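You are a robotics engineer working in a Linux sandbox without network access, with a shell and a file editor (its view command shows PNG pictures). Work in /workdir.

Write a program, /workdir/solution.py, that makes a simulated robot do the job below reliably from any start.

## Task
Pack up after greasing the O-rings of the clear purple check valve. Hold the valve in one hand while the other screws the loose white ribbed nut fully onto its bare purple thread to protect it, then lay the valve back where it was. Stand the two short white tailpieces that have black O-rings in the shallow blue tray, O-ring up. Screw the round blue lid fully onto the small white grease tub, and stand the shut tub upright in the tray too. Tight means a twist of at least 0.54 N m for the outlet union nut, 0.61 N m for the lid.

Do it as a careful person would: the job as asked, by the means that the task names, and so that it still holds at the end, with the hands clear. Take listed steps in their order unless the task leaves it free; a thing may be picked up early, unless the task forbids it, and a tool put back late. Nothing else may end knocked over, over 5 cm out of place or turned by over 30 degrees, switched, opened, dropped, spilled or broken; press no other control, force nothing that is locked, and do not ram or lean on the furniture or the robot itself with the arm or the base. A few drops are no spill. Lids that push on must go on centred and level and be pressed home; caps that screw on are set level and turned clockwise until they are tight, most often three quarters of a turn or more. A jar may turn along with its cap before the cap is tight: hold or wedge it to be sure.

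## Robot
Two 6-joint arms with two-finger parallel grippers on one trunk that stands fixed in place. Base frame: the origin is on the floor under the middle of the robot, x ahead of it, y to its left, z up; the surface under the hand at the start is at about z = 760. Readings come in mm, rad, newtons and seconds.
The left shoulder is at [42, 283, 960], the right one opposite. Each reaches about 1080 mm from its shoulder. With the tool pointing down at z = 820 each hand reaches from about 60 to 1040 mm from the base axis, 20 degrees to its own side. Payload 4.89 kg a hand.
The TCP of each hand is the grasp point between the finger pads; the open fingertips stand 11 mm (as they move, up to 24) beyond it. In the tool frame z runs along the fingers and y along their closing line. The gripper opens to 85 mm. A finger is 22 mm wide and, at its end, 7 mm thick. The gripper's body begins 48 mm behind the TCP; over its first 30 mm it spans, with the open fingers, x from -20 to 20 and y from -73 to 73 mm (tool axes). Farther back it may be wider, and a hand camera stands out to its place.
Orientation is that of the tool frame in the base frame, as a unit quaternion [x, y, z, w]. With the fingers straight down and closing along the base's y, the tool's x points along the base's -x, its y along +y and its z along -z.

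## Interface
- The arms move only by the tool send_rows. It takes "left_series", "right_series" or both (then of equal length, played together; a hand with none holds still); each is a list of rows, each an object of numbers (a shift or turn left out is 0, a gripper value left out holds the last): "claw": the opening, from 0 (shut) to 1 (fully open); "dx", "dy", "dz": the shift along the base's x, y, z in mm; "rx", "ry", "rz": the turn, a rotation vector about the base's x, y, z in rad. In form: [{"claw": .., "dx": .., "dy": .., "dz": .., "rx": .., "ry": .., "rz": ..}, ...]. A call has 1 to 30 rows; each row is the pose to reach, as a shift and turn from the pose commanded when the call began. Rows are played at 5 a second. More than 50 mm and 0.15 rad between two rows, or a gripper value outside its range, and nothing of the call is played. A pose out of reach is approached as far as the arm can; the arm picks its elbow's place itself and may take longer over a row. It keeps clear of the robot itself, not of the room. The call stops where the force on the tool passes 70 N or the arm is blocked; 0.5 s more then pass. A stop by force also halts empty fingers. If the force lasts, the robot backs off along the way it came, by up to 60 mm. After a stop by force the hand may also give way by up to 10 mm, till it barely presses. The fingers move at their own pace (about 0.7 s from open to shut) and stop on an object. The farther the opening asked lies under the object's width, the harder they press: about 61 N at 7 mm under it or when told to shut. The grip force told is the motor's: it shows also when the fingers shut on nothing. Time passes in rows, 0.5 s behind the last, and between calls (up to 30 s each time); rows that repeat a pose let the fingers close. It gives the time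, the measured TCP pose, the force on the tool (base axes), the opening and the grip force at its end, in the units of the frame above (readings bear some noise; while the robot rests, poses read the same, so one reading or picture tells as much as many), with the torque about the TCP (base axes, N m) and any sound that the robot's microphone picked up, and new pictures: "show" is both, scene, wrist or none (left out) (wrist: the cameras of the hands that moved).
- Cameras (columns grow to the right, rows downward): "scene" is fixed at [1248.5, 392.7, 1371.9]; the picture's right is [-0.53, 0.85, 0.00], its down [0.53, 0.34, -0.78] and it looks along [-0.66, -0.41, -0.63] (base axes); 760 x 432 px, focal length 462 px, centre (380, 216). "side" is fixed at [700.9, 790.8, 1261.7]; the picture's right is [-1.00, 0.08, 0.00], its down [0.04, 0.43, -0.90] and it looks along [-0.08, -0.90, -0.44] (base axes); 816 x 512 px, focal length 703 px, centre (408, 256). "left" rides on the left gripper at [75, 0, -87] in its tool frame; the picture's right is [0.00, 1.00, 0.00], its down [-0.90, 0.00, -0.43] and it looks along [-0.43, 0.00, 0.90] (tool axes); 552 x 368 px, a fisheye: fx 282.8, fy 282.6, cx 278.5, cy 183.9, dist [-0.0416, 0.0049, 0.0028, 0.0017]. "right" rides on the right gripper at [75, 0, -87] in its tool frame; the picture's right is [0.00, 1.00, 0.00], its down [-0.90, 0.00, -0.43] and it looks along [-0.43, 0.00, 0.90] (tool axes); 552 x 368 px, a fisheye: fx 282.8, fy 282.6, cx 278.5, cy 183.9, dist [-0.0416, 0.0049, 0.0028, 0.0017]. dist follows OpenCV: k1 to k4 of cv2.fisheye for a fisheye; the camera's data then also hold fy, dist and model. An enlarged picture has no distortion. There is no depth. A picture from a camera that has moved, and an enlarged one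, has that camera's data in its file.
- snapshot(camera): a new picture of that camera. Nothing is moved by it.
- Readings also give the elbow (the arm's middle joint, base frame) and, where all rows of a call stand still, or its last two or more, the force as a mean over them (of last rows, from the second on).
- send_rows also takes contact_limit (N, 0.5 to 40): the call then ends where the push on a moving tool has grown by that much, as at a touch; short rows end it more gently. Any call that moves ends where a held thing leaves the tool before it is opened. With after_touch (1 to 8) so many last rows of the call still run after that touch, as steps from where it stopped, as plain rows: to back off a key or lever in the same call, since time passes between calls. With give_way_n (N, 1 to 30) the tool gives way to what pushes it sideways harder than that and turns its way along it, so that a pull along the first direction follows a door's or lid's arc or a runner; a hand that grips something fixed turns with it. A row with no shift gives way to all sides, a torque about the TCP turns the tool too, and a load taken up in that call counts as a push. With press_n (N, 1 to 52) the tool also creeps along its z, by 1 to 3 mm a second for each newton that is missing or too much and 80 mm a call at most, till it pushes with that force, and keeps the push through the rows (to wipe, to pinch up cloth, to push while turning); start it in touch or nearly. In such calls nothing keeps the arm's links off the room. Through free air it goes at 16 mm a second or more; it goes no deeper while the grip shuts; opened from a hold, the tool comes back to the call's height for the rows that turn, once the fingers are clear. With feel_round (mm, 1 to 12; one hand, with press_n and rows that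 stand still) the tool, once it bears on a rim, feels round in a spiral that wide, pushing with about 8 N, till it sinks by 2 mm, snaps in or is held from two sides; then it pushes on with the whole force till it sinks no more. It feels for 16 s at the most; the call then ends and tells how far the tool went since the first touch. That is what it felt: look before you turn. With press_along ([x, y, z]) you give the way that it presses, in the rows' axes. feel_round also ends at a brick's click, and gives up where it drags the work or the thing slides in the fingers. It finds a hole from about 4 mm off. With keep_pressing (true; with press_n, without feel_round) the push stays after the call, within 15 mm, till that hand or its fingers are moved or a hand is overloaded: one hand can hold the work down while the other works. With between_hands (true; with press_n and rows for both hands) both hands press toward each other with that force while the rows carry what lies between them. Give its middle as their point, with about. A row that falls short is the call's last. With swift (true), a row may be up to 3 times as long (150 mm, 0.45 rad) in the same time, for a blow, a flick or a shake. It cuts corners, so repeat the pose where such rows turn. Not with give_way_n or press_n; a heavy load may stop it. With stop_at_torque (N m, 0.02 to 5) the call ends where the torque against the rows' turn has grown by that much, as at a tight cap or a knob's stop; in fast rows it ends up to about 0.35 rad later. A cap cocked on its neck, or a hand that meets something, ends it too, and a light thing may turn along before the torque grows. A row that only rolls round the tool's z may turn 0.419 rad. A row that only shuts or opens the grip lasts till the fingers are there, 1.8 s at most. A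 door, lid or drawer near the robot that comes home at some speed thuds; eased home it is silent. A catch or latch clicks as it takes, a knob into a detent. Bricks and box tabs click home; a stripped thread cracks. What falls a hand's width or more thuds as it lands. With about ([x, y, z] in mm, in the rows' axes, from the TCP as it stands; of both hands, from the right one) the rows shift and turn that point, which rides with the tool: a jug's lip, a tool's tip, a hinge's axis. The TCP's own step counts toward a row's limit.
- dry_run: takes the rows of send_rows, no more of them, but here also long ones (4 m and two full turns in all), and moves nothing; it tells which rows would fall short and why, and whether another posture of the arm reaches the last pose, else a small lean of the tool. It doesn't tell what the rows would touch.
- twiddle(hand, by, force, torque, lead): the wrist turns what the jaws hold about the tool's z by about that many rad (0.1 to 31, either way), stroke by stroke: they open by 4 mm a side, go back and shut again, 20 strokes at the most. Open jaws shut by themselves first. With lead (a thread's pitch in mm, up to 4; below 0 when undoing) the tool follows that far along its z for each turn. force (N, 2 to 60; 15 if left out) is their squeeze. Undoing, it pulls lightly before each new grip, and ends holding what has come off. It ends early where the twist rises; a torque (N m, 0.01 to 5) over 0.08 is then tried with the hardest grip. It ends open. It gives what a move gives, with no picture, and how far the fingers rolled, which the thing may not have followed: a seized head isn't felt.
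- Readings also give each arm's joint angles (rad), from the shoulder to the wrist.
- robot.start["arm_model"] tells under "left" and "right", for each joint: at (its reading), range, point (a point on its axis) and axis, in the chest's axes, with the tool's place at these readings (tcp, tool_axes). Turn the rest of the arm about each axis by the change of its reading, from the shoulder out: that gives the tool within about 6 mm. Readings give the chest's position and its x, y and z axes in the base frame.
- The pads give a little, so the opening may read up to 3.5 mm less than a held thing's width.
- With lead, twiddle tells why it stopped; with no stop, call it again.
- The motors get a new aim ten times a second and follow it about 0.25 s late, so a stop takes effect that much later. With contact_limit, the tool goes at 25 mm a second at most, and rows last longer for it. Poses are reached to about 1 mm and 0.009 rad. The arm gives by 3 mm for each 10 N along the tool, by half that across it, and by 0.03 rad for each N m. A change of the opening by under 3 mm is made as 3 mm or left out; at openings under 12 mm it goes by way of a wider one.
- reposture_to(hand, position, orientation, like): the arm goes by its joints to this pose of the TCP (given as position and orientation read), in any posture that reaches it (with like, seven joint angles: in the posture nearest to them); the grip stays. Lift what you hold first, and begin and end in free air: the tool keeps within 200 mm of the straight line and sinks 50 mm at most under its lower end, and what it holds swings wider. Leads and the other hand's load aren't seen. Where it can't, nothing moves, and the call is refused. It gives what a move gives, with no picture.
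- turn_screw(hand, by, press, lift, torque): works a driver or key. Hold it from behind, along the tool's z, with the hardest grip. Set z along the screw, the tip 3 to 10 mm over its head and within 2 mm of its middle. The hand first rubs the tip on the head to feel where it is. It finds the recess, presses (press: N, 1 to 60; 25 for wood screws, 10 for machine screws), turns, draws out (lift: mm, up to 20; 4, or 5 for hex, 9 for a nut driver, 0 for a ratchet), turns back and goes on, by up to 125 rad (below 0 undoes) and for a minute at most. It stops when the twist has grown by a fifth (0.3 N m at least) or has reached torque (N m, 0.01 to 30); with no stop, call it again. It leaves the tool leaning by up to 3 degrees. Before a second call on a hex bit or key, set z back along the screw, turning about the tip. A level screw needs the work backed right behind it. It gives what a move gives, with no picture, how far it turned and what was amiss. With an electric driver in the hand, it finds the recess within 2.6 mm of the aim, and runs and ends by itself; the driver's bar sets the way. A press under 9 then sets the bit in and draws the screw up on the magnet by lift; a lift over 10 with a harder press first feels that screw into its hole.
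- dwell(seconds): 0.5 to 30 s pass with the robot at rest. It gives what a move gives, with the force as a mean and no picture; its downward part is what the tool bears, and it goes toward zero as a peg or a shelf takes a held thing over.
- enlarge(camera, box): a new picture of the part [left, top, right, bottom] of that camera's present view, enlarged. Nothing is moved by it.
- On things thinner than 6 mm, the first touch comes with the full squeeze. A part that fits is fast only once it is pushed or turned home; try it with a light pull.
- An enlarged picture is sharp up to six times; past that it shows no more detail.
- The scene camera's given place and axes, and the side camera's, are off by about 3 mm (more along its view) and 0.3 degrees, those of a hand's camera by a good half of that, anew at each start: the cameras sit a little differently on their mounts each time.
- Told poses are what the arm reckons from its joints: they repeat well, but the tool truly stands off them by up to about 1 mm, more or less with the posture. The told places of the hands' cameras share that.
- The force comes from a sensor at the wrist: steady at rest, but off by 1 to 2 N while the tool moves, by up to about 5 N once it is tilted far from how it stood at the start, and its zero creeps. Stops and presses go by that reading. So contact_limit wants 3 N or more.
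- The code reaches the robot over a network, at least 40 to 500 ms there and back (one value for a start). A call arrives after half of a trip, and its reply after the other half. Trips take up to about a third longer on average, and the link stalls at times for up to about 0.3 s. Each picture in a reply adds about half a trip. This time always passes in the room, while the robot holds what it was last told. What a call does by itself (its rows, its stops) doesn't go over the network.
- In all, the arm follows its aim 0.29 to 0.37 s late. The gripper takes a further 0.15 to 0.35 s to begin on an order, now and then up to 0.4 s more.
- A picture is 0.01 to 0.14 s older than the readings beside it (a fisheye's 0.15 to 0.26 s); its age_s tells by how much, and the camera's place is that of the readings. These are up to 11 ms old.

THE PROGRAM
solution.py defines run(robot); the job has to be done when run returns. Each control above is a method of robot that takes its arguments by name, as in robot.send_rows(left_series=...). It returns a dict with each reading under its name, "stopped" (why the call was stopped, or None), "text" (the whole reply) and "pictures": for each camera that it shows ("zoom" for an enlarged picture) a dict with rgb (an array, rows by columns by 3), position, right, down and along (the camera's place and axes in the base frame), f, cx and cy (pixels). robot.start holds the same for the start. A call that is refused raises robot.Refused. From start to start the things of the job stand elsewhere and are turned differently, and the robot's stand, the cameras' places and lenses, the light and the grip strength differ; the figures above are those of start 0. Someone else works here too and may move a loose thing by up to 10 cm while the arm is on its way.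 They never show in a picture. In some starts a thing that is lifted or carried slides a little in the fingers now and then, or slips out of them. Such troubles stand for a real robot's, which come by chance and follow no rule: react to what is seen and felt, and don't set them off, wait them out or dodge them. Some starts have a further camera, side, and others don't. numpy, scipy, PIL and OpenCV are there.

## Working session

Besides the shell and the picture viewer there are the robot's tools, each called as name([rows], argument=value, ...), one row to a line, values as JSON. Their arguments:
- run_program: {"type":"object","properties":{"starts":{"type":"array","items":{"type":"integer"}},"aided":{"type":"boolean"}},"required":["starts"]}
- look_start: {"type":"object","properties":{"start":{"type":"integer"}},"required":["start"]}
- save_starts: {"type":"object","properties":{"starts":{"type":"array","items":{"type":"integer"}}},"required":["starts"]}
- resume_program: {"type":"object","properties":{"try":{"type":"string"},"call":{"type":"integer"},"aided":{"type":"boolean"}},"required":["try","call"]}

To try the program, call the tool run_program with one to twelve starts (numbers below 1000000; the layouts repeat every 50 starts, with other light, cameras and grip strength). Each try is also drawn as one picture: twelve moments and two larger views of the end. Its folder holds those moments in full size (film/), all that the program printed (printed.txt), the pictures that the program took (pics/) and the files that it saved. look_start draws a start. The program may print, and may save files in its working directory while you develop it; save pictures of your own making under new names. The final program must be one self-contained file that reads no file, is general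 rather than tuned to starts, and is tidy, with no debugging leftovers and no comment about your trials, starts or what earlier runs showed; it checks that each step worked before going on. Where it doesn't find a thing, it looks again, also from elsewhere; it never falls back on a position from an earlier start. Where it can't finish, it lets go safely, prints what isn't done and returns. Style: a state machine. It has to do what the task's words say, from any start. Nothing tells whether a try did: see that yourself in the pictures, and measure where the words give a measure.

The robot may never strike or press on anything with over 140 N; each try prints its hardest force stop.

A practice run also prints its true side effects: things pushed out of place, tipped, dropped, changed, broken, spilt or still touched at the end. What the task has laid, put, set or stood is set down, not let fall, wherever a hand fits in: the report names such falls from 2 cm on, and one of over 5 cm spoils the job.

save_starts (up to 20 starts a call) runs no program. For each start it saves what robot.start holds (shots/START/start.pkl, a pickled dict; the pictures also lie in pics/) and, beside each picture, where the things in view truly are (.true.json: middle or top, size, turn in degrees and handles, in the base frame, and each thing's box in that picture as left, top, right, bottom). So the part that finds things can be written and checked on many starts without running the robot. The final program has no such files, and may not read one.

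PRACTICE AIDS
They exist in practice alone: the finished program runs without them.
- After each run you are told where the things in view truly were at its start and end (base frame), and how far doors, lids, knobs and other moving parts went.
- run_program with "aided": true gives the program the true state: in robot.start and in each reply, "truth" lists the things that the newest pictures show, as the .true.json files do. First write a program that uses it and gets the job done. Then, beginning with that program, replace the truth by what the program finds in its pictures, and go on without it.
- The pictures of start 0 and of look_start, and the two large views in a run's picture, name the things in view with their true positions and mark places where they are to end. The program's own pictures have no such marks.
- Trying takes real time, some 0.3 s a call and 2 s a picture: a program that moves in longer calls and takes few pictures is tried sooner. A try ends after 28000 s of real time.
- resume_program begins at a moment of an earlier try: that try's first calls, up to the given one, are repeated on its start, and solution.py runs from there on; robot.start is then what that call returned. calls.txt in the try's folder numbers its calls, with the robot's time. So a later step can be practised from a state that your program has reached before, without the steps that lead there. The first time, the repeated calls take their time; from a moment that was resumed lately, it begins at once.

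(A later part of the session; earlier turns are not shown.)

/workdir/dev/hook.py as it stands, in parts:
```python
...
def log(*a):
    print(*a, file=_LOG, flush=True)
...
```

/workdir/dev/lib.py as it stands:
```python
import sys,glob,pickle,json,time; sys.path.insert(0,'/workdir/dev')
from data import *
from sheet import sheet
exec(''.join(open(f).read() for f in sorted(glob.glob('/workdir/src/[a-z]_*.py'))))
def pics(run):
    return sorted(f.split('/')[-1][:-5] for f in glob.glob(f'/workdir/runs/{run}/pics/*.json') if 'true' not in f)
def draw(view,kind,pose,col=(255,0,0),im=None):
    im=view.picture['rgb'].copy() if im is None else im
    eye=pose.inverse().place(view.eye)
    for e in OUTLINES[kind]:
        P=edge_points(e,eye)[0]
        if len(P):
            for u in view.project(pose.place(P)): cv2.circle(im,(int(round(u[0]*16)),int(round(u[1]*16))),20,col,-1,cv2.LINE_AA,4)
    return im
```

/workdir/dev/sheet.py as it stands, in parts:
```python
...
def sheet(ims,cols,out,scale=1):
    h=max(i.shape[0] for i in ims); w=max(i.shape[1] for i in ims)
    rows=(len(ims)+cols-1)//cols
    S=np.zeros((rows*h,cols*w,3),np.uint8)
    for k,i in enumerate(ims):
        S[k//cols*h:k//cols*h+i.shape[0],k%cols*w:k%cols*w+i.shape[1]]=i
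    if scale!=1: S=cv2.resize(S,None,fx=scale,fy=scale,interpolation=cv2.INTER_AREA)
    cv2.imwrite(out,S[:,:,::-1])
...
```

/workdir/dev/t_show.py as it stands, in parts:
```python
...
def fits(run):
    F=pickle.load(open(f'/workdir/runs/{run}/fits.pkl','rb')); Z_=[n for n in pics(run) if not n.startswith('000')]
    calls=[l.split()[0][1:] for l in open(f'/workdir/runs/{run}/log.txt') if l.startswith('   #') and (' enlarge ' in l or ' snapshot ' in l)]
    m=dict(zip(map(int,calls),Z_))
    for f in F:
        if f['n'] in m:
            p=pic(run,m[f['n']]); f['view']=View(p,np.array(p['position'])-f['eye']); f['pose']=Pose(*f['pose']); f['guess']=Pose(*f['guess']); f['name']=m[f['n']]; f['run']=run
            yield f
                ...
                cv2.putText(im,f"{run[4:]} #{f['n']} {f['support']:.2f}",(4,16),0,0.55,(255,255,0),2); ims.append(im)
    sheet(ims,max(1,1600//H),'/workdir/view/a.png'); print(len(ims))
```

run_program(starts=[9,10,11,12,13,14,15,16,17,18,19,20], aided=true)

```text
start 9: the program ran to its end; ended at 657 s after 367 calls; force stops 0; side effects: none; picture: runs/010_start9/film.png
truly, at the start (base frame, mm): clear check valve middle [655.0, -89.0, 791.0], turned 111.0 degrees; outlet tailpiece middle [785.0, -219.0, 776.0], turned 45.0 degrees; parts tray top [895.0, 1.0, 764.0], turned -46.0 degrees; inlet tailpiece middle [672.0, 64.0, 776.0], turned 45.0 degrees; grease tub middle [486.0, -35.0, 781.0], turned 25.0 degrees; inlet union nut middle [598.0, -111.0, 791.0], turned -69.0 degrees; outlet o-ring middle [785.0, -219.0, 791.0], turned 45.0 degrees; lid middle [552.0, 85.0, 767.0], turned 45.0 degrees; desk sign back leaf middle [721.0, 177.0, 807.0], turned to 0.0 degrees (shut -20.0, open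 0.0); red desk sign middle [731.0, 159.0, 807.0], turned 29.0 degrees; inlet o-ring middle [672.0, 64.0, 791.0], turned 45.0 degrees; outlet union nut middle [827.0, -120.0, 774.0], turned 45.0 degrees; blue parts tray middle [895.0, 1.0, 770.0], turned -46.0 degrees
truly, at the end (base frame, mm): clear check valve middle [656.0, -93.0, 791.0], turned 111.0 degrees; outlet tailpiece middle [913.0, -54.0, 780.0], turned 35.0 degrees; parts tray top [895.0, 1.0, 764.0], turned -46.0 degrees; inlet tailpiece middle [923.0, 9.0, 780.0], turned 25.0 degrees; grease tub middle [854.0, 18.0, 785.0], turned -139.0 degrees; inlet union nut middle [598.0, -115.0, 791.0], turned -69.0 degrees; desk sign back leaf middle [721.0, 177.0, 807.0], turned to 0.0 degrees (shut -20.0, open 0.0); red desk sign middle [731.0, 159.0, 807.0], turned 29.0 degrees; outlet union nut middle [713.0, -71.0, 792.0], turned 111.0 degrees; gauge needle middle [856.0, 487.0, 876.0], turned to -0.0 degrees (shut 0.0, open 240.0)
truly, parts that move: desk sign back leaf turns from -20 (shut) to 0 (open) degrees: 0 at the start, 0 to 0 on the way, 0 at the end; tester bleed button slides from 0 (shut) to 4 (open) mm: -0 at the start, -0 to -0 on the way, -0 at the end; gauge needle turns from 0 (shut) to 240 (open) degrees: -0 at the start, -0 to -0 on the way, -0 at the end; valve flap turns from 0 (shut) to 50 (open) degrees: -0 at the start, -0 to -0 on the way, -0 at the end
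inspect: the right hand cannot reach [859. -23. 880.]
inspect: the right hand cannot reach [859. -23. 880.]
inspect: the right hand cannot reach [859. -23. 880.]
inspect: the right hand cannot reach [859. -23. 880.]
inspect: the right hand cannot reach [859. -23. 880.]
inspect: the right hand cannot reach [859. -23. 880.]
inspect: the right hand cannot reach [859. -23. 880.]
inspect: the right hand cannot reach [859. -23. 880.]
inspect: the right hand cannot reach [859. -23. 880.]
inspect: the right hand cannot reach [859. -23. 880.]
inspect: the right hand cannot reach [859. -23. 880.]
inspect: the right hand cannot reach [859. -23. 880.]
inspect: the right hand cannot reach [859. -23. 880.]
not done: the last check
END t 656.6 calls 367 cpu 86.3

start 10: the program ran to its end; ended at 675 s after 372 calls; force stops 0; side effects: none; picture: runs/010_start10/film.png
truly, at the start (base frame, mm): clear check valve middle [691.0, -54.0, 791.0], turned 111.0 degrees; outlet tailpiece middle [820.0, -184.0, 776.0], turned 45.0 degrees; parts tray top [936.0, 29.0, 764.0], turned 115.0 degrees; inlet tailpiece middle [707.0, 99.0, 776.0], turned 45.0 degrees; grease tub middle [398.0, 16.0, 781.0], turned -39.0 degrees; inlet union nut middle [634.0, -76.0, 791.0], turned -69.0 degrees; lid middle [587.0, 120.0, 767.0], turned 45.0 degrees; desk sign back leaf middle [756.0, 212.0, 807.0], turned to 0.0 degrees (shut -20.0, open 0.0); inlet o-ring middle [707.0, 99.0, 791.0], turned 45.0 degrees; red desk sign middle [766.0, 194.0, 807.0], turned 29.0 degrees; outlet o-ring middle [820.0, -184.0, 791.0], turned 45.0 degrees
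truly, at the end (base frame, mm): clear check valve middle [689.0, -58.0, 791.0], turned 111.0 degrees; outlet tailpiece middle [951.0, 62.0, 780.0], turned 151.0 degrees; parts tray top [936.0, 30.0, 764.0], turned 115.0 degrees; inlet tailpiece middle [889.0, 65.0, 780.0], turned 55.0 degrees; grease tub middle [940.0, -10.0, 785.0], turned 77.0 degrees; desk sign back leaf middle [756.0, 212.0, 807.0], turned to 0.0 degrees (shut -20.0, open 0.0); inlet union nut middle [632.0, -80.0, 791.0], turned -69.0 degrees; red desk sign middle [766.0, 194.0, 807.0], turned 29.0 degrees
truly, parts that move: desk sign back leaf turns from -20 (shut) to 0 (open) degrees: 0 at the start, 0 to 0 on the way, 0 at the end; gauge needle turns from 0 (shut) to 240 (open) degrees: -0 at the start, -0 to -0 on the way, -0 at the end; valve flap turns from 0 (shut) to 50 (open) degrees: -0 at the start, -0 to -0 on the way, -0 at the end; white ball valve handle turns from 90 (shut) to 0 (open) degrees: 0 at the start, 0 to 0 on the way, 0 at the end; tester bleed button slides from 0 (shut) to 4 (open) mm: -0 at the start, -0 to -0 on the way, -0 at the end
stow: the tub slipped out of the left hand
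inspect: the left hand cannot reach [824.  93. 880.]
inspect: the left hand cannot reach [800. 103. 911.]
inspect: the left hand cannot reach [800. 103. 911.]
inspect: the left hand cannot reach [800. 103. 911.]
inspect: the left hand cannot reach [800. 103. 911.]
inspect: the left hand cannot reach [800. 103. 911.]
inspect: the left hand cannot reach [800. 103. 911.]
inspect: the left hand cannot reach [800. 103. 911.]
inspect: the left hand cannot reach [800. 103. 911.]
inspect: the left hand cannot reach [800. 103. 911.]
inspect: the left hand cannot reach [800. 103. 911.]
inspect: the left hand cannot reach [800. 103. 911.]
not done: the last check
END t 674.7 calls 372 cpu 87.2

start 11: the program ran to its end; ended at 721 s after 364 calls; force stops 0; side effects: none; picture: runs/010_start11/film.png
truly, at the start (base frame, mm): clear check valve middle [726.0, -19.0, 791.0], turned 111.0 degrees; outlet tailpiece middle [856.0, -149.0, 776.0], turned 45.0 degrees; parts tray top [964.0, 126.0, 764.0], turned -124.0 degrees; inlet tailpiece middle [742.0, 134.0, 776.0], turned 45.0 degrees; grease tub middle [375.0, 52.0, 781.0], turned -95.0 degrees; inlet union nut middle [669.0, -40.0, 791.0], turned -69.0 degrees; outlet o-ring middle [856.0, -149.0, 791.0], turned 45.0 degrees; desk sign back leaf middle [792.0, 247.0, 807.0], turned to 0.0 degrees (shut -20.0, open 0.0); red desk sign middle [802.0, 230.0, 807.0], turned 29.0 degrees; lid middle [622.0, 155.0, 767.0], turned 45.0 degrees; inlet o-ring middle [742.0, 134.0, 791.0], turned 45.0 degrees; outlet union nut middle [898.0, -50.0, 774.0], turned 45.0 degrees; gauge needle middle [927.0, 558.0, 876.0], turned to -0.0 degrees (shut 0.0, open 240.0); long pipe stub middle [927.0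, 432.0, 777.0], turned -134.0 degrees
truly, at the end (base frame, mm): clear check valve middle [730.0, -23.0, 791.0], turned 111.0 degrees; outlet tailpiece middle [978.0, 99.0, 780.0], turned 65.0 degrees; parts tray top [964.0, 126.0, 764.0], turned -124.0 degrees; inlet tailpiece middle [916.0, 99.0, 780.0], turned 85.0 degrees; grease tub middle [974.0, 168.0, 785.0], turned 154.0 degrees; desk sign back leaf middle [792.0, 247.0, 807.0], turned to 0.0 degrees (shut -20.0, open 0.0); red desk sign middle [802.0, 230.0, 807.0], turned 29.0 degrees; inlet union nut middle [672.0, -44.0, 791.0], turned -69.0 degrees
truly, parts that move: desk sign back leaf turns from -20 (shut) to 0 (open) degrees: 0 at the start, 0 to 0 on the way, 0 at the end; gauge needle turns from 0 (shut) to 240 (open) degrees: -0 at the start, -0 to -0 on the way, -0 at the end; valve flap turns from 0 (shut) to 50 (open) degrees: -0 at the start, -0 to -0 on the way, -0 at the end
inspect: the left hand cannot reach [850. 125. 880.]
inspect: the left hand cannot reach [825. 134. 911.]
inspect: the left hand cannot reach [825. 134. 911.]
inspect: the left hand cannot reach [825. 134. 911.]
inspect: the left hand cannot reach [825. 134. 911.]
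inspect: the left hand cannot reach [825. 134. 911.]
inspect: the left hand cannot reach [825. 134. 911.]
inspect: the left hand cannot reach [825. 134. 911.]
inspect: the left hand cannot reach [825. 134. 911.]
END t 721.2 calls 364 cpu 78.7

start 12: the program ran to its end; ended at 791 s after 393 calls; force stops 0; side effects: none; picture: runs/010_start12/film.png
truly, at the start (base frame, mm): clear check valve middle [762.0, -54.0, 791.0], turned 111.0 degrees; outlet tailpiece middle [891.0, -184.0, 776.0], turned 45.0 degrees; parts tray top [988.0, 69.0, 764.0], turned -41.0 degrees; inlet tailpiece middle [778.0, 99.0, 776.0], turned 45.0 degrees; grease tub middle [508.0, -78.0, 781.0], turned 18.0 degrees; desk sign back leaf middle [827.0, 212.0, 807.0], turned to 0.0 degrees (shut -20.0, open 0.0); red desk sign middle [837.0, 194.0, 807.0], turned 29.0 degrees; lid middle [658.0, 120.0, 767.0], turned 45.0 degrees; inlet o-ring middle [778.0, 99.0, 791.0], turned 45.0 degrees; inlet union nut middle [704.0, -76.0, 791.0], turned -69.0 degrees; long pipe stub middle [962.0, 396.0, 777.0], turned -134.0 degrees; outlet o-ring middle [891.0, -184.0, 791.0], turned 45.0 degrees; wooden dowel middle [1025.0, 283.0, 764.0], turned 51.0 degrees
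truly, at the end (base frame, mm): clear check valve middle [760.0, -53.0, 791.0], turned 111.0 degrees; outlet tailpiece middle [931.0, 83.0, 780.0], turned 55.0 degrees; parts tray top [988.0, 69.0, 764.0], turned -41.0 degrees; inlet tailpiece middle [986.0, 105.0, 780.0], turned 14.0 degrees; grease tub middle [1004.0, 37.0, 785.0], turned -96.0 degrees; inlet union nut middle [703.0, -76.0, 791.0], turned -69.0 degrees; desk sign back leaf middle [827.0, 212.0, 807.0], turned to 0.0 degrees (shut -20.0, open 0.0)
truly, parts that move: desk sign back leaf turns from -20 (shut) to 0 (open) degrees: 0 at the start, 0 to 0 on the way, 0 at the end; valve flap turns from 0 (shut) to 50 (open) degrees: -0 at the start, -0 to -0 on the way, -0 at the end; gauge needle turns from 0 (shut) to 240 (open) degrees: -0 at the start, -0 to -0 on the way, -0 at the end
take_lid: the lid slipped out of the left hand
inspect: the left hand cannot reach [902. 133. 901.]
inspect: the left hand cannot reach [838. 155. 981.]
inspect: the left hand cannot reach [862. 147. 951.]
inspect: the left hand cannot reach [870. 144. 941.]
inspect: the left hand cannot reach [838. 155. 981.]
inspect: the left hand cannot reach [870. 144. 941.]
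inspect: the left hand cannot reach [838. 155. 981.]
inspect: the left hand cannot reach [894. 136. 911.]
inspect: the left hand cannot reach [870. 144. 941.]
inspect: the left hand cannot reach [838. 155. 981.]
inspect: the left hand cannot reach [894. 136. 911.]
inspect: the left hand cannot reach [846. 152. 971.]
not done: the last check
END t 791.3 calls 393 cpu 101.7

start 13: the program ran to its end; ended at 812 s after 376 calls; force stops 0; side effects: none; picture: runs/010_start13/film.png
truly, at the start (base frame, mm): clear check valve middle [655.0, -89.0, 791.0], turned 111.0 degrees; outlet tailpiece middle [785.0, -219.0, 776.0], turned 45.0 degrees; parts tray top [893.0, 35.0, 764.0], turned 112.0 degrees; inlet tailpiece middle [672.0, 64.0, 776.0], turned 45.0 degrees; grease tub middle [387.0, -17.0, 781.0], turned -106.0 degrees; desk sign back leaf middle [721.0, 177.0, 807.0], turned to 0.0 degrees (shut -20.0, open 0.0); red desk sign middle [731.0, 159.0, 807.0], turned 29.0 degrees; inlet o-ring middle [672.0, 64.0, 791.0], turned 45.0 degrees; long pipe stub middle [856.0, 361.0, 777.0], turned -134.0 degrees; lid middle [552.0, 85.0, 767.0], turned 45.0 degrees; wooden dowel middle [919.0, 247.0, 764.0], turned 51.0 degrees; outlet o-ring middle [785.0, -219.0, 791.0], turned 45.0 degrees; tester bleed button middle [932.0, 496.0, 840.0], slid to -0.0 (shut 0.0, open 4.0); leak tester middle [910.0, 504.0, 835.0], turned 45.0 degrees; inlet union nut middle [598.0, -111.0, 791.0], turned -69.0 degrees; tester pump plunger middle [933.0, 563.0, 881.0], slid to -0.0 (shut 0.0, open 25.0)
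truly, at the end (base frame, mm): clear check valve middle [655.0, -94.0, 791.0], turned 112.0 degrees; outlet tailpiece middle [889.0, -23.0, 780.0], turned -48.0 degrees; parts tray top [893.0, 35.0, 764.0], turned 112.0 degrees; inlet tailpiece middle [925.0, 27.0, 780.0], turned 22.0 degrees; grease tub middle [868.0, 64.0, 785.0], turned 144.0 degrees; inlet union nut middle [598.0, -116.0, 791.0], turned -68.0 degrees; desk sign back leaf middle [721.0, 177.0, 807.0], turned to 0.0 degrees (shut -20.0, open 0.0); red desk sign middle [731.0, 159.0, 807.0], turned 29.0 degrees; outlet union nut middle [712.0, -71.0, 792.0], turned 112.0 degrees; gauge needle middle [856.0, 487.0, 876.0], turned to -0.0 degrees (shut 0.0, open 240.0)
truly, parts that move: desk sign back leaf turns from -20 (shut) to 0 (open) degrees: 0 at the start, 0 to 0 on the way, 0 at the end; tester bleed button slides from 0 (shut) to 4 (open) mm: -0 at the start, -0 to -0 on the way, -0 at the end; tester pump plunger slides from 0 (shut) to 25 (open) mm: -0 at the start, -0 to -0 on the way, -0 at the end; gauge needle turns from 0 (shut) to 240 (open) degrees: -0 at the start, -0 to -0 on the way, -0 at the end; valve flap turns from 0 (shut) to 50 (open) degrees: -0 at the start, -0 to -0 on the way, -0 at the end
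inspect: the left hand cannot reach [863.  57. 880.]
inspect: the left hand cannot reach [839.  68. 911.]
inspect: the left hand cannot reach [831.  71. 921.]
inspect: the left hand cannot reach [839.  68. 911.]
inspect: the left hand cannot reach [839.  68. 911.]
inspect: the left hand cannot reach [839.  68. 911.]
inspect: the left hand cannot reach [839.  68. 911.]
inspect: the left hand cannot reach [839.  68. 911.]
inspect: the left hand cannot reach [839.  68. 911.]
inspect: the left hand cannot reach [839.  68. 911.]
inspect: the left hand cannot reach [839.  68. 911.]
inspect: the left hand cannot reach [839.  68. 911.]
inspect: the left hand cannot reach [839.  68. 911.]
not done: the last check
END t 811.8 calls 376 cpu 93.3

start 14: the program ran to its end; ended at 909 s after 510 calls; force stops 0; side effects: none; picture: runs/010_start14/film.png
truly, at the start (base frame, mm): clear check valve middle [691.0, -54.0, 791.0], turned 111.0 degrees; outlet tailpiece middle [820.0, -184.0, 776.0], turned 45.0 degrees; parts tray top [891.0, 56.0, 764.0], turned 45.0 degrees; inlet tailpiece middle [707.0, 99.0, 776.0], turned 45.0 degrees; grease tub middle [460.0, -22.0, 781.0], turned -109.0 degrees; outlet o-ring middle [820.0, -184.0, 791.0], turned 45.0 degrees; lid middle [587.0, 120.0, 767.0], turned 45.0 degrees; desk sign back leaf middle [756.0, 212.0, 807.0], turned to 0.0 degrees (shut -20.0, open 0.0); inlet o-ring middle [707.0, 99.0, 791.0], turned 45.0 degrees; red desk sign middle [766.0, 194.0, 807.0], turned 29.0 degrees; inlet union nut middle [634.0, -76.0, 791.0], turned -69.0 degrees; outlet union nut middle [863.0, -85.0, 774.0], turned 45.0 degrees
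truly, at the end (base frame, mm): clear check valve middle [690.0, -60.0, 791.0], turned 110.0 degrees; outlet tailpiece middle [836.0, 40.0, 780.0], turned -45.0 degrees; parts tray top [891.0, 56.0, 764.0], turned 45.0 degrees; inlet tailpiece middle [894.0, 24.0, 780.0], turned -56.0 degrees; grease tub middle [910.0, 94.0, 785.0], turned 150.0 degrees; inlet union nut middle [633.0, -81.0, 791.0], turned -70.0 degrees; desk sign back leaf middle [756.0, 212.0, 807.0], turned to 0.0 degrees (shut -20.0, open 0.0); red desk sign middle [766.0, 194.0, 807.0], turned 29.0 degrees
truly, parts that move: desk sign back leaf turns from -20 (shut) to 0 (open) degrees: 0 at the start, 0 to 0 on the way, 0 at the end; gauge needle turns from 0 (shut) to 240 (open) degrees: -0 at the start, -0 to -0 on the way, -0 at the end; valve flap turns from 0 (shut) to 50 (open) degrees: -0 at the start, -0 to -0 on the way, -0 at the end; white ball valve handle turns from 90 (shut) to 0 (open) degrees: 0 at the start, 0 to 0 on the way, 0 at the end; tester bleed button slides from 0 (shut) to 4 (open) mm: -0 at the start, -0 to -0 on the way, -0 at the end
inspect: the left hand cannot reach [831.  53. 880.]
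inspect: the left hand cannot reach [831.  53. 880.]
inspect: the left hand cannot reach [815.  60. 901.]
inspect: the left hand cannot reach [815.  60. 901.]
stow: the tub is not where it was
inspect: the left hand cannot reach [815.  60. 901.]
inspect: the left hand cannot reach [831.  53. 880.]
stow: the tub is not where it was
inspect: the left hand cannot reach [815.  60. 901.]
inspect: the left hand cannot reach [831.  53. 880.]
inspect: the left hand cannot reach [815.  60. 901.]
inspect: the left hand cannot reach [815.  60. 901.]
inspect: the left hand cannot reach [831.  53. 880.]
not done: the last check
END t 908.7 calls 510 cpu 93.7

start 15: the program ran to its end; ended at 705 s after 371 calls; force stops 0; side effects: none; picture: runs/010_start15/film.png
truly, at the start (base frame, mm): clear check valve middle [691.0, -54.0, 791.0], turned 111.0 degrees; outlet tailpiece middle [820.0, -184.0, 776.0], turned 45.0 degrees; parts tray top [960.0, 55.0, 764.0], turned -75.0 degrees; inlet tailpiece middle [707.0, 99.0, 776.0], turned 45.0 degrees; grease tub middle [323.0, 20.0, 781.0], turned 131.0 degrees; desk sign back leaf middle [756.0, 212.0, 807.0], turned to 0.0 degrees (shut -20.0, open 0.0); red desk sign middle [766.0, 194.0, 807.0], turned 29.0 degrees; lid middle [587.0, 120.0, 767.0], turned 45.0 degrees; inlet union nut middle [634.0, -76.0, 791.0], turned -69.0 degrees; inlet o-ring middle [707.0, 99.0, 791.0], turned 45.0 degrees; outlet o-ring middle [820.0, -184.0, 791.0], turned 45.0 degrees
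truly, at the end (base frame, mm): clear check valve middle [688.0, -54.0, 791.0], turned 112.0 degrees; outlet tailpiece middle [980.0, 81.0, 780.0], turned 55.0 degrees; parts tray top [960.0, 55.0, 764.0], turned -75.0 degrees; inlet tailpiece middle [921.0, 97.0, 780.0], turned 33.0 degrees; grease tub middle [955.0, 13.0, 785.0], turned 10.0 degrees; desk sign back leaf middle [756.0, 212.0, 807.0], turned to 0.0 degrees (shut -20.0, open 0.0); inlet union nut middle [631.0, -76.0, 791.0], turned -68.0 degrees; red desk sign middle [766.0, 194.0, 807.0], turned 29.0 degrees
truly, parts that move: desk sign back leaf turns from -20 (shut) to 0 (open) degrees: 0 at the start, 0 to 0 on the way, 0 at the end; gauge needle turns from 0 (shut) to 240 (open) degrees: -0 at the start, -0 to -0 on the way, -0 at the end; valve flap turns from 0 (shut) to 50 (open) degrees: -0 at the start, -0 to -0 on the way, -0 at the end; white ball valve handle turns from 90 (shut) to 0 (open) degrees: 0 at the start, 0 to 0 on the way, 0 at the end; tester bleed button slides from 0 (shut) to 4 (open) mm: -0 at the start, -0 to -0 on the way, -0 at the end
inspect: the left hand cannot reach [854. 121. 880.]
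inspect: the left hand cannot reach [838. 127. 901.]
inspect: the left hand cannot reach [838. 127. 901.]
inspect: the left hand cannot reach [838. 127. 901.]
inspect: the left hand cannot reach [838. 127. 901.]
inspect: the left hand cannot reach [838. 127. 901.]
inspect: the left hand cannot reach [838. 127. 901.]
inspect: the left hand cannot reach [838. 127. 901.]
inspect: the left hand cannot reach [838. 127. 901.]
inspect: the left hand cannot reach [838. 127. 901.]
inspect: the left hand cannot reach [838. 127. 901.]
inspect: the left hand cannot reach [838. 127. 901.]
inspect: the left hand cannot reach [838. 127. 901.]
not done: the last check
END t 704.7 calls 371 cpu 89.4

start 16: the program ran to its end; ended at 686 s after 350 calls; force stops 0; side effects: none; picture: runs/010_start16/film.png
truly, at the start (base frame, mm): clear check valve middle [655.0, -89.0, 791.0], turned 111.0 degrees; outlet tailpiece middle [785.0, -219.0, 776.0], turned 45.0 degrees; parts tray top [910.0, 8.0, 764.0], turned 141.0 degrees; inlet tailpiece middle [672.0, 63.0, 776.0], turned 45.0 degrees; grease tub middle [392.0, 77.0, 781.0], turned 6.0 degrees; desk sign back leaf middle [721.0, 177.0, 807.0], turned to 0.0 degrees (shut -20.0, open 0.0); red desk sign middle [731.0, 159.0, 807.0], turned 29.0 degrees; inlet o-ring middle [672.0, 63.0, 791.0], turned 45.0 degrees; lid middle [552.0, 85.0, 767.0], turned 45.0 degrees; outlet o-ring middle [785.0, -219.0, 791.0], turned 45.0 degrees; inlet union nut middle [598.0, -111.0, 791.0], turned -69.0 degrees; long pipe stub middle [856.0, 361.0, 777.0], turned -134.0 degrees; wooden dowel middle [919.0, 247.0, 764.0], turned 51.0 degrees; outlet union nut middle [827.0, -120.0, 774.0], turned 45.0 degrees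; tester bleed button middle [932.0, 496.0, 840.0], slid to -0.0 (shut 0.0, open 4.0); leak tester middle [911.0, 504.0, 835.0], turned 45.0 degrees
truly, at the end (base frame, mm): clear check valve middle [655.0, -87.0, 791.0], turned 112.0 degrees; outlet tailpiece middle [877.0, -1.0, 780.0], turned 5.0 degrees; parts tray top [910.0, 8.0, 764.0], turned 141.0 degrees; inlet tailpiece middle [888.0, 59.0, 780.0], turned 65.0 degrees; grease tub middle [947.0, -7.0, 785.0], turned -102.0 degrees; inlet union nut middle [598.0, -110.0, 792.0], turned -68.0 degrees; desk sign back leaf middle [721.0, 177.0, 807.0], turned to 0.0 degrees (shut -20.0, open 0.0); red desk sign middle [731.0, 159.0, 807.0], turned 29.0 degrees; outlet union nut middle [712.0, -65.0, 791.0], turned 112.0 degrees; gauge needle middle [856.0, 487.0, 876.0], turned to -0.0 degrees (shut 0.0, open 240.0)
truly, parts that move: desk sign back leaf turns from -20 (shut) to 0 (open) degrees: 0 at the start, 0 to 0 on the way, 0 at the end; tester bleed button slides from 0 (shut) to 4 (open) mm: -0 at the start, -0 to -0 on the way, -0 at the end; gauge needle turns from 0 (shut) to 240 (open) degrees: -0 at the start, -0 to -0 on the way, -0 at the end; valve flap turns from 0 (shut) to 50 (open) degrees: -0 at the start, -0 to -0 on the way, -0 at the end
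inspect: the left hand cannot reach [824.  86. 880.]
inspect: the left hand cannot reach [800.  97. 911.]
inspect: the left hand cannot reach [800.  97. 911.]
inspect: the left hand cannot reach [800.  97. 911.]
inspect: the left hand cannot reach [800.  97. 911.]
inspect: the left hand cannot reach [800.  97. 911.]
inspect: the left hand cannot reach [800.  97. 911.]
inspect: the left hand cannot reach [800.  97. 911.]
inspect: the left hand cannot reach [800.  97. 911.]
inspect: the left hand cannot reach [800.  97. 911.]
END t 686.3 calls 350 cpu 77.5

start 17: the program ran to its end; ended at 659 s after 362 calls; force stops 0; side effects: none; picture: runs/010_start17/film.png
truly, at the start (base frame, mm): clear check valve middle [691.0, -54.0, 791.0], turned 111.0 degrees; outlet tailpiece middle [820.0, -184.0, 776.0], turned 45.0 degrees; parts tray top [955.0, 53.0, 764.0], turned 66.0 degrees; inlet tailpiece middle [707.0, 99.0, 776.0], turned 45.0 degrees; grease tub middle [477.0, 196.0, 781.0], turned -147.0 degrees; desk sign back leaf middle [756.0, 212.0, 807.0], turned to 0.0 degrees (shut -20.0, open 0.0); inlet union nut middle [634.0, -76.0, 791.0], turned -69.0 degrees; red desk sign middle [766.0, 194.0, 807.0], turned 29.0 degrees; lid middle [587.0, 120.0, 767.0], turned 45.0 degrees; inlet o-ring middle [707.0, 99.0, 791.0], turned 45.0 degrees; outlet o-ring middle [820.0, -184.0, 791.0], turned 45.0 degrees; long pipe stub middle [892.0, 396.0, 777.0], turned -134.0 degrees; outlet union nut middle [863.0, -85.0, 774.0], turned 45.0 degrees; wooden dowel middle [955.0, 283.0, 764.0], turned 51.0 degrees
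truly, at the end (base frame, mm): clear check valve middle [693.0, -57.0, 791.0], turned 111.0 degrees; outlet tailpiece middle [910.0, 15.0, 780.0], turned 55.0 degrees; parts tray top [955.0, 53.0, 764.0], turned 66.0 degrees; inlet tailpiece middle [972.0, 26.0, 780.0], turned -45.0 degrees; grease tub middle [957.0, 95.0, 785.0], turned 79.0 degrees; desk sign back leaf middle [756.0, 212.0, 807.0], turned to 0.0 degrees (shut -20.0, open 0.0); inlet union nut middle [636.0, -79.0, 791.0], turned -69.0 degrees; red desk sign middle [766.0, 194.0, 807.0], turned 29.0 degrees
truly, parts that move: desk sign back leaf turns from -20 (shut) to 0 (open) degrees: 0 at the start, 0 to 0 on the way, 0 at the end; gauge needle turns from 0 (shut) to 240 (open) degrees: -0 at the start, -0 to -0 on the way, -0 at the end; valve flap turns from 0 (shut) to 50 (open) degrees: -0 at the start, -0 to -0 on the way, -0 at the end; tester bleed button slides from 0 (shut) to 4 (open) mm: -0 at the start, -0 to -0 on the way, -0 at the end
inspect: the left hand cannot reach [907.  53. 880.]
inspect: the left hand cannot reach [883.  63. 911.]
inspect: the left hand cannot reach [883.  63. 911.]
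inspect: the left hand cannot reach [883.  63. 911.]
inspect: the left hand cannot reach [883.  63. 911.]
inspect: the left hand cannot reach [883.  63. 911.]
inspect: the left hand cannot reach [883.  63. 911.]
inspect: the left hand cannot reach [883.  63. 911.]
inspect: the left hand cannot reach [883.  63. 911.]
inspect: the left hand cannot reach [883.  63. 911.]
inspect: the left hand cannot reach [883.  63. 911.]
inspect: the left hand cannot reach [883.  63. 911.]
inspect: the left hand cannot reach [883.  63. 911.]
not done: the last check
END t 658.6 calls 362 cpu 83.7

start 18: the program ran to its end; ended at 509 s after 240 calls; force stops 0; side effects: none; picture: runs/010_start18/film.png
truly, at the start (base frame, mm): clear check valve middle [655.0, -89.0, 791.0], turned 111.0 degrees; outlet tailpiece middle [785.0, -219.0, 776.0], turned 45.0 degrees; parts tray top [858.0, 27.0, 764.0], turned 123.0 degrees; inlet tailpiece middle [672.0, 63.0, 776.0], turned 45.0 degrees; grease tub middle [368.0, -104.0, 781.0], turned -149.0 degrees; lid middle [552.0, 85.0, 767.0], turned 45.0 degrees; inlet o-ring middle [672.0, 63.0, 791.0], turned 45.0 degrees; desk sign back leaf middle [721.0, 177.0, 807.0], turned to 0.0 degrees (shut -20.0, open 0.0); red desk sign middle [731.0, 159.0, 807.0], turned 29.0 degrees; inlet union nut middle [598.0, -111.0, 791.0], turned -69.0 degrees; outlet o-ring middle [785.0, -219.0, 791.0], turned 45.0 degrees; outlet union nut middle [827.0, -120.0, 774.0], turned 45.0 degrees; blue parts tray middle [858.0, 27.0, 770.0], turned 123.0 degrees
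truly, at the end (base frame, mm): clear check valve middle [658.0, -87.0, 791.0], turned 111.0 degrees; outlet tailpiece middle [806.0, 56.0, 780.0], turned 15.0 degrees; parts tray top [858.0, 27.0, 764.0], turned 123.0 degrees; inlet tailpiece middle [868.0, 59.0, 780.0], turned 105.0 degrees; grease tub middle [869.0, -10.0, 785.0], turned 108.0 degrees; inlet union nut middle [601.0, -109.0, 791.0], turned -69.0 degrees; desk sign back leaf middle [721.0, 177.0, 807.0], turned to 0.0 degrees (shut -20.0, open 0.0); red desk sign middle [731.0, 159.0, 807.0], turned 29.0 degrees; outlet union nut middle [715.0, -64.0, 791.0], turned 111.0 degrees; gauge needle middle [856.0, 487.0, 876.0], turned to -0.0 degrees (shut 0.0, open 240.0)
truly, parts that move: desk sign back leaf turns from -20 (shut) to 0 (open) degrees: 0 at the start, 0 to 0 on the way, 0 at the end; gauge needle turns from 0 (shut) to 240 (open) degrees: -0 at the start, -0 to -0 on the way, -0 at the end; valve flap turns from 0 (shut) to 50 (open) degrees: -0 at the start, -0 to -0 on the way, -0 at the end
END t 508.6 calls 240 cpu 23.1

start 19: the program ran to its end; ended at 513 s after 268 calls; force stops 0; side effects: none; picture: runs/010_start19/film.png
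truly, at the start (base frame, mm): clear check valve middle [726.0, -89.0, 791.0], turned 111.0 degrees; outlet tailpiece middle [856.0, -219.0, 776.0], turned 45.0 degrees; parts tray top [914.0, 64.0, 764.0], turned -46.0 degrees; inlet tailpiece middle [742.0, 63.0, 776.0], turned 45.0 degrees; grease tub middle [607.0, -20.0, 781.0], turned -141.0 degrees; lid middle [622.0, 85.0, 767.0], turned 45.0 degrees; inlet union nut middle [669.0, -111.0, 791.0], turned -69.0 degrees; inlet o-ring middle [742.0, 63.0, 791.0], turned 45.0 degrees; desk sign back leaf middle [792.0, 177.0, 807.0], turned to 0.0 degrees (shut -20.0, open 0.0); red desk sign middle [802.0, 159.0, 807.0], turned 29.0 degrees; outlet o-ring middle [856.0, -219.0, 791.0], turned 45.0 degrees
truly, at the end (base frame, mm): clear check valve middle [718.0, -91.0, 791.0], turned 112.0 degrees; outlet tailpiece middle [857.0, 84.0, 780.0], turned 16.0 degrees; parts tray top [914.0, 64.0, 764.0], turned -46.0 degrees; inlet tailpiece middle [913.0, 102.0, 780.0], turned -175.0 degrees; grease tub middle [931.0, 30.0, 785.0], turned 105.0 degrees; inlet union nut middle [661.0, -114.0, 791.0], turned -68.0 degrees; desk sign back leaf middle [792.0, 177.0, 807.0], turned to 0.0 degrees (shut -20.0, open 0.0); red desk sign middle [802.0, 159.0, 807.0], turned 29.0 degrees
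truly, parts that move: desk sign back leaf turns from -20 (shut) to 0 (open) degrees: 0 at the start, 0 to 0 on the way, 0 at the end; valve flap turns from 0 (shut) to 50 (open) degrees: -0 at the start, -0 to -0 on the way, -0 at the end; tester bleed button slides from 0 (shut) to 4 (open) mm: -0 at the start, -0 to -0 on the way, -0 at the end
inspect: the left hand cannot reach [814. 137. 921.]
END t 512.7 calls 268 cpu 38.0

start 20: the program ran to its end; ended at 524 s after 238 calls; force stops 0; side effects: none; picture: runs/010_start20/film.png
truly, at the start (base frame, mm): clear check valve middle [726.0, -89.0, 791.0], turned 111.0 degrees; outlet tailpiece middle [856.0, -219.0, 776.0], turned 45.0 degrees; parts tray top [984.0, 14.0, 764.0], turned 53.0 degrees; inlet tailpiece middle [742.0, 63.0, 776.0], turned 45.0 degrees; grease tub middle [650.0, 5.0, 781.0], turned 52.0 degrees; desk sign back leaf middle [792.0, 177.0, 807.0], turned to 0.0 degrees (shut -20.0, open 0.0); red desk sign middle [802.0, 159.0, 807.0], turned 29.0 degrees; lid middle [622.0, 85.0, 767.0], turned 45.0 degrees; inlet o-ring middle [742.0, 63.0, 791.0], turned 45.0 degrees; inlet union nut middle [669.0, -111.0, 791.0], turned -69.0 degrees; outlet o-ring middle [856.0, -219.0, 791.0], turned 45.0 degrees; long pipe stub middle [927.0, 361.0, 777.0], turned -134.0 degrees; gauge needle middle [927.0, 487.0, 876.0], turned to -0.0 degrees (shut 0.0, open 240.0); outlet union nut middle [898.0, -120.0, 774.0], turned 45.0 degrees
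truly, at the end (base frame, mm): clear check valve middle [718.0, -86.0, 791.0], turned 112.0 degrees; outlet tailpiece middle [989.0, -17.0, 780.0], turned 13.0 degrees; parts tray top [984.0, 14.0, 764.0], turned 53.0 degrees; inlet tailpiece middle [931.0, -14.0, 780.0], turned 3.0 degrees; grease tub middle [997.0, 52.0, 785.0], turned -55.0 degrees; inlet union nut middle [661.0, -108.0, 792.0], turned -68.0 degrees; desk sign back leaf middle [792.0, 177.0, 807.0], turned to 0.0 degrees (shut -20.0, open 0.0); red desk sign middle [802.0, 159.0, 807.0], turned 29.0 degrees
truly, parts that move: desk sign back leaf turns from -20 (shut) to 0 (open) degrees: 0 at the start, 0 to 0 on the way, 0 at the end; gauge needle turns from 0 (shut) to 240 (open) degrees: -0 at the start, -0 to -0 on the way, -0 at the end; valve flap turns from 0 (shut) to 50 (open) degrees: -0 at the start, -0 to -0 on the way, -0 at the end; white ball valve handle turns from 90 (shut) to 0 (open) degrees: 0 at the start, 0 to 0 on the way, 0 at the end
END t 524.1 calls 238 cpu 26.7
```

```bash
cd /workdir
for s in 10 12; do n=$(grep -n "slipped out" runs/010_start$s/log.txt | head -1 | cut -d: -f1); sed -n "$((n-14)),$((n+8))p" runs/010_start$s/log.txt | grep -v enlarge | cut -c1-250; grep -A12 -m2 "^== survey" runs/010_start$s/log.txt | tail -0; awk -v n=$n 'NR>n && /SURVEY/' runs/010_start$s/log.txt | head -7 | grep -E "tub|lid"; echo; done
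```

```text
   #198 t=391.4 L n=6  p=[632.7, 95.2, 885.1] F=[0.6, 0.0, -0.3] T=[-0.01, 0.1, -0.05] o=70.0 g=0.1 j6=1.663 
   MEASURE tub guess [631.0, 70.6, 760.0] -> [630.43, 70.22, 760.5] z [0.0, 0.0, 1.0] yaw 0.0 support 0.89 TRUE [631.0, 70.0, 781.0] yaw 169.0 tilt 0
   #200 t=393.1 L n=4  p=[630.6, 76.7, 842.6] F=[0.9, -0.2, -0.1] T=[0.02, 0.14, -0.06] o=70.0 g=0.0 j6=1.7 
   MEASURE tub guess [630.4, 70.2, 760.0] -> [630.66, 70.47, 760.04] z [0.0, 0.0, 1.0] yaw 0.0 support 0.86 TRUE [631.0, 70.0, 781.0] yaw 169.0 tilt 0
   #202 t=395.8 L n=9 {'contact_limit': 5.0} p=[630.5, 76.5, 814.4] F=[0.5, -0.1, -0.2] T=[0.02, 0.1, -0.03] o=70.0 g=0.1 j6=1.7 
   #203 t=398.3 L n=2  p=[630.6, 76.5, 814.8] F=[0.2, 0.2, 2.6] T=[-0.06, 0.08, -0.05] o=54.0 g=46.8 j6=1.698 
   #204 t=399.2 L n=1  p=[630.8, 76.5, 842.7] F=[0.4, 0.2, -1.1] T=[-0.02, 0.08, -0.04] o=54.0 g=46.2 j6=1.698 
      ~ grease tub [630.0, 70.0, 809.0] yaw 169.0 tilt 0 in left [-7.7, 0.4, 33.4]
      ~ lid [630.0, 70.0, 827.0] yaw -87.0 tilt 0 in left [-0.4, 0.4, 17.0]
   #205 t=401.1 L n=15  p=[714.2, 75.6, 900.4] F=[0.8, 0.1, -0.8] T=[-0.06, 0.11, -0.06] o=0.0 g=11.8 j6=1.888 ['stopped in row 6 (left hand): the held thing left the tool; the commanded pose is now the measured one']
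      ~ grease tub [699.0, 103.0, 781.0] yaw 178.0 tilt 0
      ~ lid [699.0, 103.0, 799.0] yaw -79.0 tilt 0
 ! stow: the tub slipped out of the left hand
== recover  #205
   #206 t=402.5 L n=3  p=[714.1, 75.6, 940.5] F=[0.6, 0.2, -0.5] T=[-0.04, 0.11, -0.05] o=0.0 g=37.7 j6=1.888 
== survey  #206
 - survey [''] #206
 - park ['left'] #206
   #207 t=406.1 L n=14  p=[469.9, 330.2, 1040.0] F=[-0.3, -0.4, 0.1] T=[0.07, -0.03, -0.01] o=85.1 g=0.1 j6=-0.106 
 - park ['right'] #207
   #208 snapshot {'camera': 'scene'}
     SURVEY tub tub [698.0, 102.0, 760.0] [0.0, 0.0, 1.0] TRUE [699.0, 103.0, 781.0] yaw 178.0 tilt 0

   #162 t=365.7 L n=11  p=[660.1, 122.6, 885.4] F=[0.3, -0.1, 0.5] T=[0.02, 0.0, 0.01] o=70.0 g=0.1 j6=-2.822 
   MEASURE lid guess [660.0, 122.0, 760.0] -> [656.31, 120.33, 760.08] z [0.0, 0.0, 1.0] yaw 0.0 support 0.96 TRUE [658.0, 120.0, 767.0] yaw 45.0 tilt 0
   #164 t=367.8 L n=4  p=[655.8, 120.1, 809.1] F=[-0.1, -0.2, 0.4] T=[0.03, -0.04, 0.0] o=70.0 g=0.0 j6=-2.819 
   MEASURE lid guess [656.3, 120.3, 760.0] -> [656.59, 120.33, 759.94] z [0.0, 0.0, 1.0] yaw 0.0 support 0.99 TRUE [658.0, 120.0, 767.0] yaw 45.0 tilt 0
   #166 t=370.8 L n=8 {'contact_limit': 5.0} p=[657.3, 120.6, 782.7] F=[-0.3, -0.3, 0.5] T=[0.05, -0.07, 0.0] o=70.0 g=0.0 j6=-2.81 
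   #167 t=373.3 L n=2  p=[657.4, 120.6, 782.9] F=[0.4, -0.2, 2.5] T=[0.05, -0.04, 0.0] o=54.0 g=40.8 j6=-2.81 
   #168 t=374.4 L n=1  p=[656.7, 120.9, 808.9] F=[0.2, 0.4, -0.4] T=[-0.06, 0.01, -0.02] o=54.0 g=41.0 j6=-2.81 
      ~ lid [657.0, 121.0, 794.0] yaw 45.0 tilt 0 in left [0.3, -0.1, 14.9]
 - set_cap  #168
 - find_neck  #168
   #169 t=377.9 L n=22  p=[593.3, -41.2, 870.1] F=[-0.3, 0.1, -0.1] T=[-0.01, -0.06, 0.0] o=0.0 g=1.3 j6=-1.22 ['stopped in row 13 (left hand): the held thing left the tool; the commanded pose is now the measured one']
      ~ lid [599.0, 4.0, 767.0] yaw 95.0 tilt 0
 ! find_neck: the lid slipped out of the left hand
 ! set_cap: the lid slipped out of the left hand
 ! take_lid: the lid slipped out of the left hand
== recover  #169
 - part  #169
   #170 t=378.9 L n=1  p=[593.1, -40.9, 910.0] F=[-0.4, 0.0, -0.1] T=[0.02, -0.08, -0.02] o=0.0 g=31.0 j6=-1.22 
== survey  #170
 - survey [''] #170
 - park ['left'] #170
     SURVEY lid lid [600.0, 0.0, 760.0] [0.0, 0.0, 1.0] TRUE [599.0, 4.0, 767.0] yaw 95.0 tilt 0
     SURVEY tub open tub [510.0, -80.0, 760.0] [0.0, 0.0, 1.0] TRUE [508.0, -78.0, 781.0] yaw 18.0 tilt 0
```

```bash
cd /workdir && cat > dev/stats.py <<'EOF'
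# stats.py RUNPATTERN : supports and errors of the measurements, and things that moved untouched
import sys,glob,re,collections,numpy as np
D=collections.defaultdict(list)
H={'nut':14.5,'held nut':14.5,'tailpiece':16,'lid':7.5,'lid top':7.5,'open tub':21.5,'tub':21.5}
for run in sorted(glob.glob(f'/workdir/runs/{sys.argv[1]}')):
    st='';n=0
    for l in open(run+'/log.txt'):
        if l.startswith('== '): st=l.split()[1]
        m=re.match(r'\s+#(\d+)',l)
        if m: n=int(m[1])
        m=re.search(r'(HELD|MEASURE) (.*?) guess (\[.*?\]) -> (\[.*?\]) z (\[.*?\]).* support (\S+) (?:TRUE (\[.*?\]) yaw \S+ tilt (\S+))?',l)
        if m:
            z=np.array(eval(m[5])); p=np.array(eval(m[4]))+H.get(m[2],0)*z
            e=np.linalg.norm((p-eval(m[7]))[:2]) if m[7] else np.nan
            dt=abs(np.degrees(np.arccos(min(1,z[2]/np.linalg.norm(z))))-float(m[8])) if m[7] and m[8]!='None' else 0
            D[m[1][0],m[2],'tray' if p[0]>790 and p[2]<800 and p[1]>-70 and m[2] in('tub','tailpiece') else ''].append((float(m[6]),e,dt,run.split('start')[1],n))
for k,v in sorted(D.items()):
    a=np.array([x[:3] for x in v]); bad=[f"{x[3]}#{x[4]}:{x[0]:.2f}/{x[1]:.0f}/{x[2]:.0f}" for x in v if x[0]<float(sys.argv[2]) or x[1]>6 or x[2]>3.5]
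    print(' '.join(k),len(v),'sup',np.percentile(a[:,0],[0,10,50]).round(2),'err',np.nanpercentile(a[:,1],[50,100]).round(1),'tilt',a[:,2].max().round(1),' '.join(bad[:12]))
EOF
python dev/stats.py '010*' 0.6; grep -h "^ ! " runs/010*/log.txt | grep -v "cannot reach" | sort | uniq -c
```

```text
H held nut  63 sup [0.63 0.77 0.88] err [1.  2.4] tilt 3.5 11#23:0.70/2/4
H lid  12 sup [0.91 0.91 0.93] err [1.2 1.8] tilt 1.7 
H lid top  15 sup [0.87 0.89 0.92] err [1.3 2.1] tilt 2.1 
H tailpiece  24 sup [0.93 0.99 1.  ] err [1.1 3.5] tilt 0.9 
H tub  40 sup [0.79 0.84 0.9 ] err [1.2 3. ] tilt 6.4 20#224:0.90/3/6
H valve end  24 sup [0.77 0.85 0.88] err [1.8 4. ] tilt 1.4 
M capped valve  14 sup [0.29 0.39 0.71] err [ 4.4 15.6] tilt 0.0 11#128:0.45/5/0 14#103:0.36/8/0 16#106:0.50/3/0 19#124:0.69/7/0 20#109:0.29/16/0
M lid  26 sup [0.93 0.95 0.96] err [1.4 3.5] tilt 0.0 
M nut  35 sup [0.28 0.93 0.98] err [1.7 4.4] tilt 0.0 13#26:0.47/1/0 20#26:0.28/4/0
M open tub  30 sup [0.42 0.53 1.  ] err [1.4 3.9] tilt 0.0 10#146:0.57/1/0 11#179:0.53/2/0 20#160:0.42/3/0 20#166:0.49/1/0 9#151:0.47/4/0
M tailpiece  53 sup [0.29 0.96 1.  ] err [1.5 7.2] tilt 0.0 11#131:0.41/7/0 18#117:0.32/7/0 20#114:0.30/6/0 9#105:0.29/7/0
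M tailpiece tray 34 sup [0.96 0.99 1.  ] err [1.3 3.3] tilt 0.0 
M tray  40 sup [0.57 0.68 0.77] err [1.3 3.2] tilt 0.0 9#213:0.57/2/0
M tub  38 sup [0.83 0.86 0.93] err [0.9 3.1] tilt 0.0 
M tub tray 62 sup [0.   0.17 0.75] err [  2.7 142.2] tilt 0.0 14#244:0.22/134/0 14#246:0.24/116/0 14#248:0.28/113/0 14#307:0.00/140/0 14#309:0.23/115/0 14#310:0.25/30/0 14#312:0.26/113/0 14#313:0.32/4/0 14#314:0.31/38/0 14#316:0.22/12/0 14#317:0.00/65/0 14#318:0.31/23/0
M valve  37 sup [0.68 0.72 0.83] err [1.9 9.2] tilt 0.0 11#33:0.73/9/0
      1  ! find_neck: the lid slipped out of the left hand
      1  ! set_cap: the lid slipped out of the left hand
      2  ! stow: the tub is not where it was
      1  ! stow: the tub slipped out of the left hand
      2  ! take: the tub is not where it was
      1  ! take_lid: the lid slipped out of the left hand
```

```bash
cd /workdir/dev && cat > t_pick.py <<'EOF'
# t_pick.py RUNPREFIX start#call ... [H]
from t_show import *
ims=[]; H=400; C={}
for a in sys.argv[2:]:
    if '#' not in a: H=int(a); continue
    s,n=a.split('#'); run=f'{sys.argv[1]}_start{s}'
    C.setdefault(run,None); C[run]=C[run] or list(fits(run))
    for f in C[run]:
        if f['n']==int(n):
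            im=draw(f['view'],f['kind'],f['pose']); im=cv2.resize(im,None,fx=H/max(im.shape),fy=H/max(im.shape),interpolation=cv2.INTER_AREA)
            cv2.putText(im,f"{a} {f['kind']} {f['support']:.2f}",(4,16),0,0.55,(255,255,0),2); ims.append(im)
sheet(ims,max(1,1600//H),'/workdir/view/a.png')
EOF
python t_pick.py 010 11#128 14#103 20#109 19#124 14#313 14#316 13#26 20#26 20#224 11#23 20#160 11#33; grep -E "SURVEY tub" ../runs/010_start14/log.txt | cut -c1-120 | head -6
```

```text
     SURVEY tub open tub [462.0, -20.0, 760.0] [0.0, 0.0, 1.0] TRUE [460.0, -22.0, 781.0] yaw -109.0 tilt 0
     SURVEY tub tub [844.0, -22.0, 760.0] [0.0, 0.0, 1.0] TRUE [910.0, 93.0, 785.0] yaw 150.0 tilt 0
     SURVEY tub tub [910.7, 92.2, 764.0] [0.0, 0.0, 1.0] TRUE [910.0, 93.0, 785.0] yaw 150.0 tilt 0
     SURVEY tub tub [910.7, 92.2, 764.0] [0.0, 0.0, 1.0] TRUE [910.0, 93.0, 785.0] yaw 150.0 tilt 0
     SURVEY tub tub [840.0, -28.0, 760.0] [0.0, 0.0, 1.0] TRUE [910.0, 93.0, 785.0] yaw 150.0 tilt 0
     SURVEY tub tub [914.0, 80.0, 764.0] [0.0, 0.0, 1.0] TRUE [910.0, 93.0, 785.0] yaw 150.0 tilt 0
```

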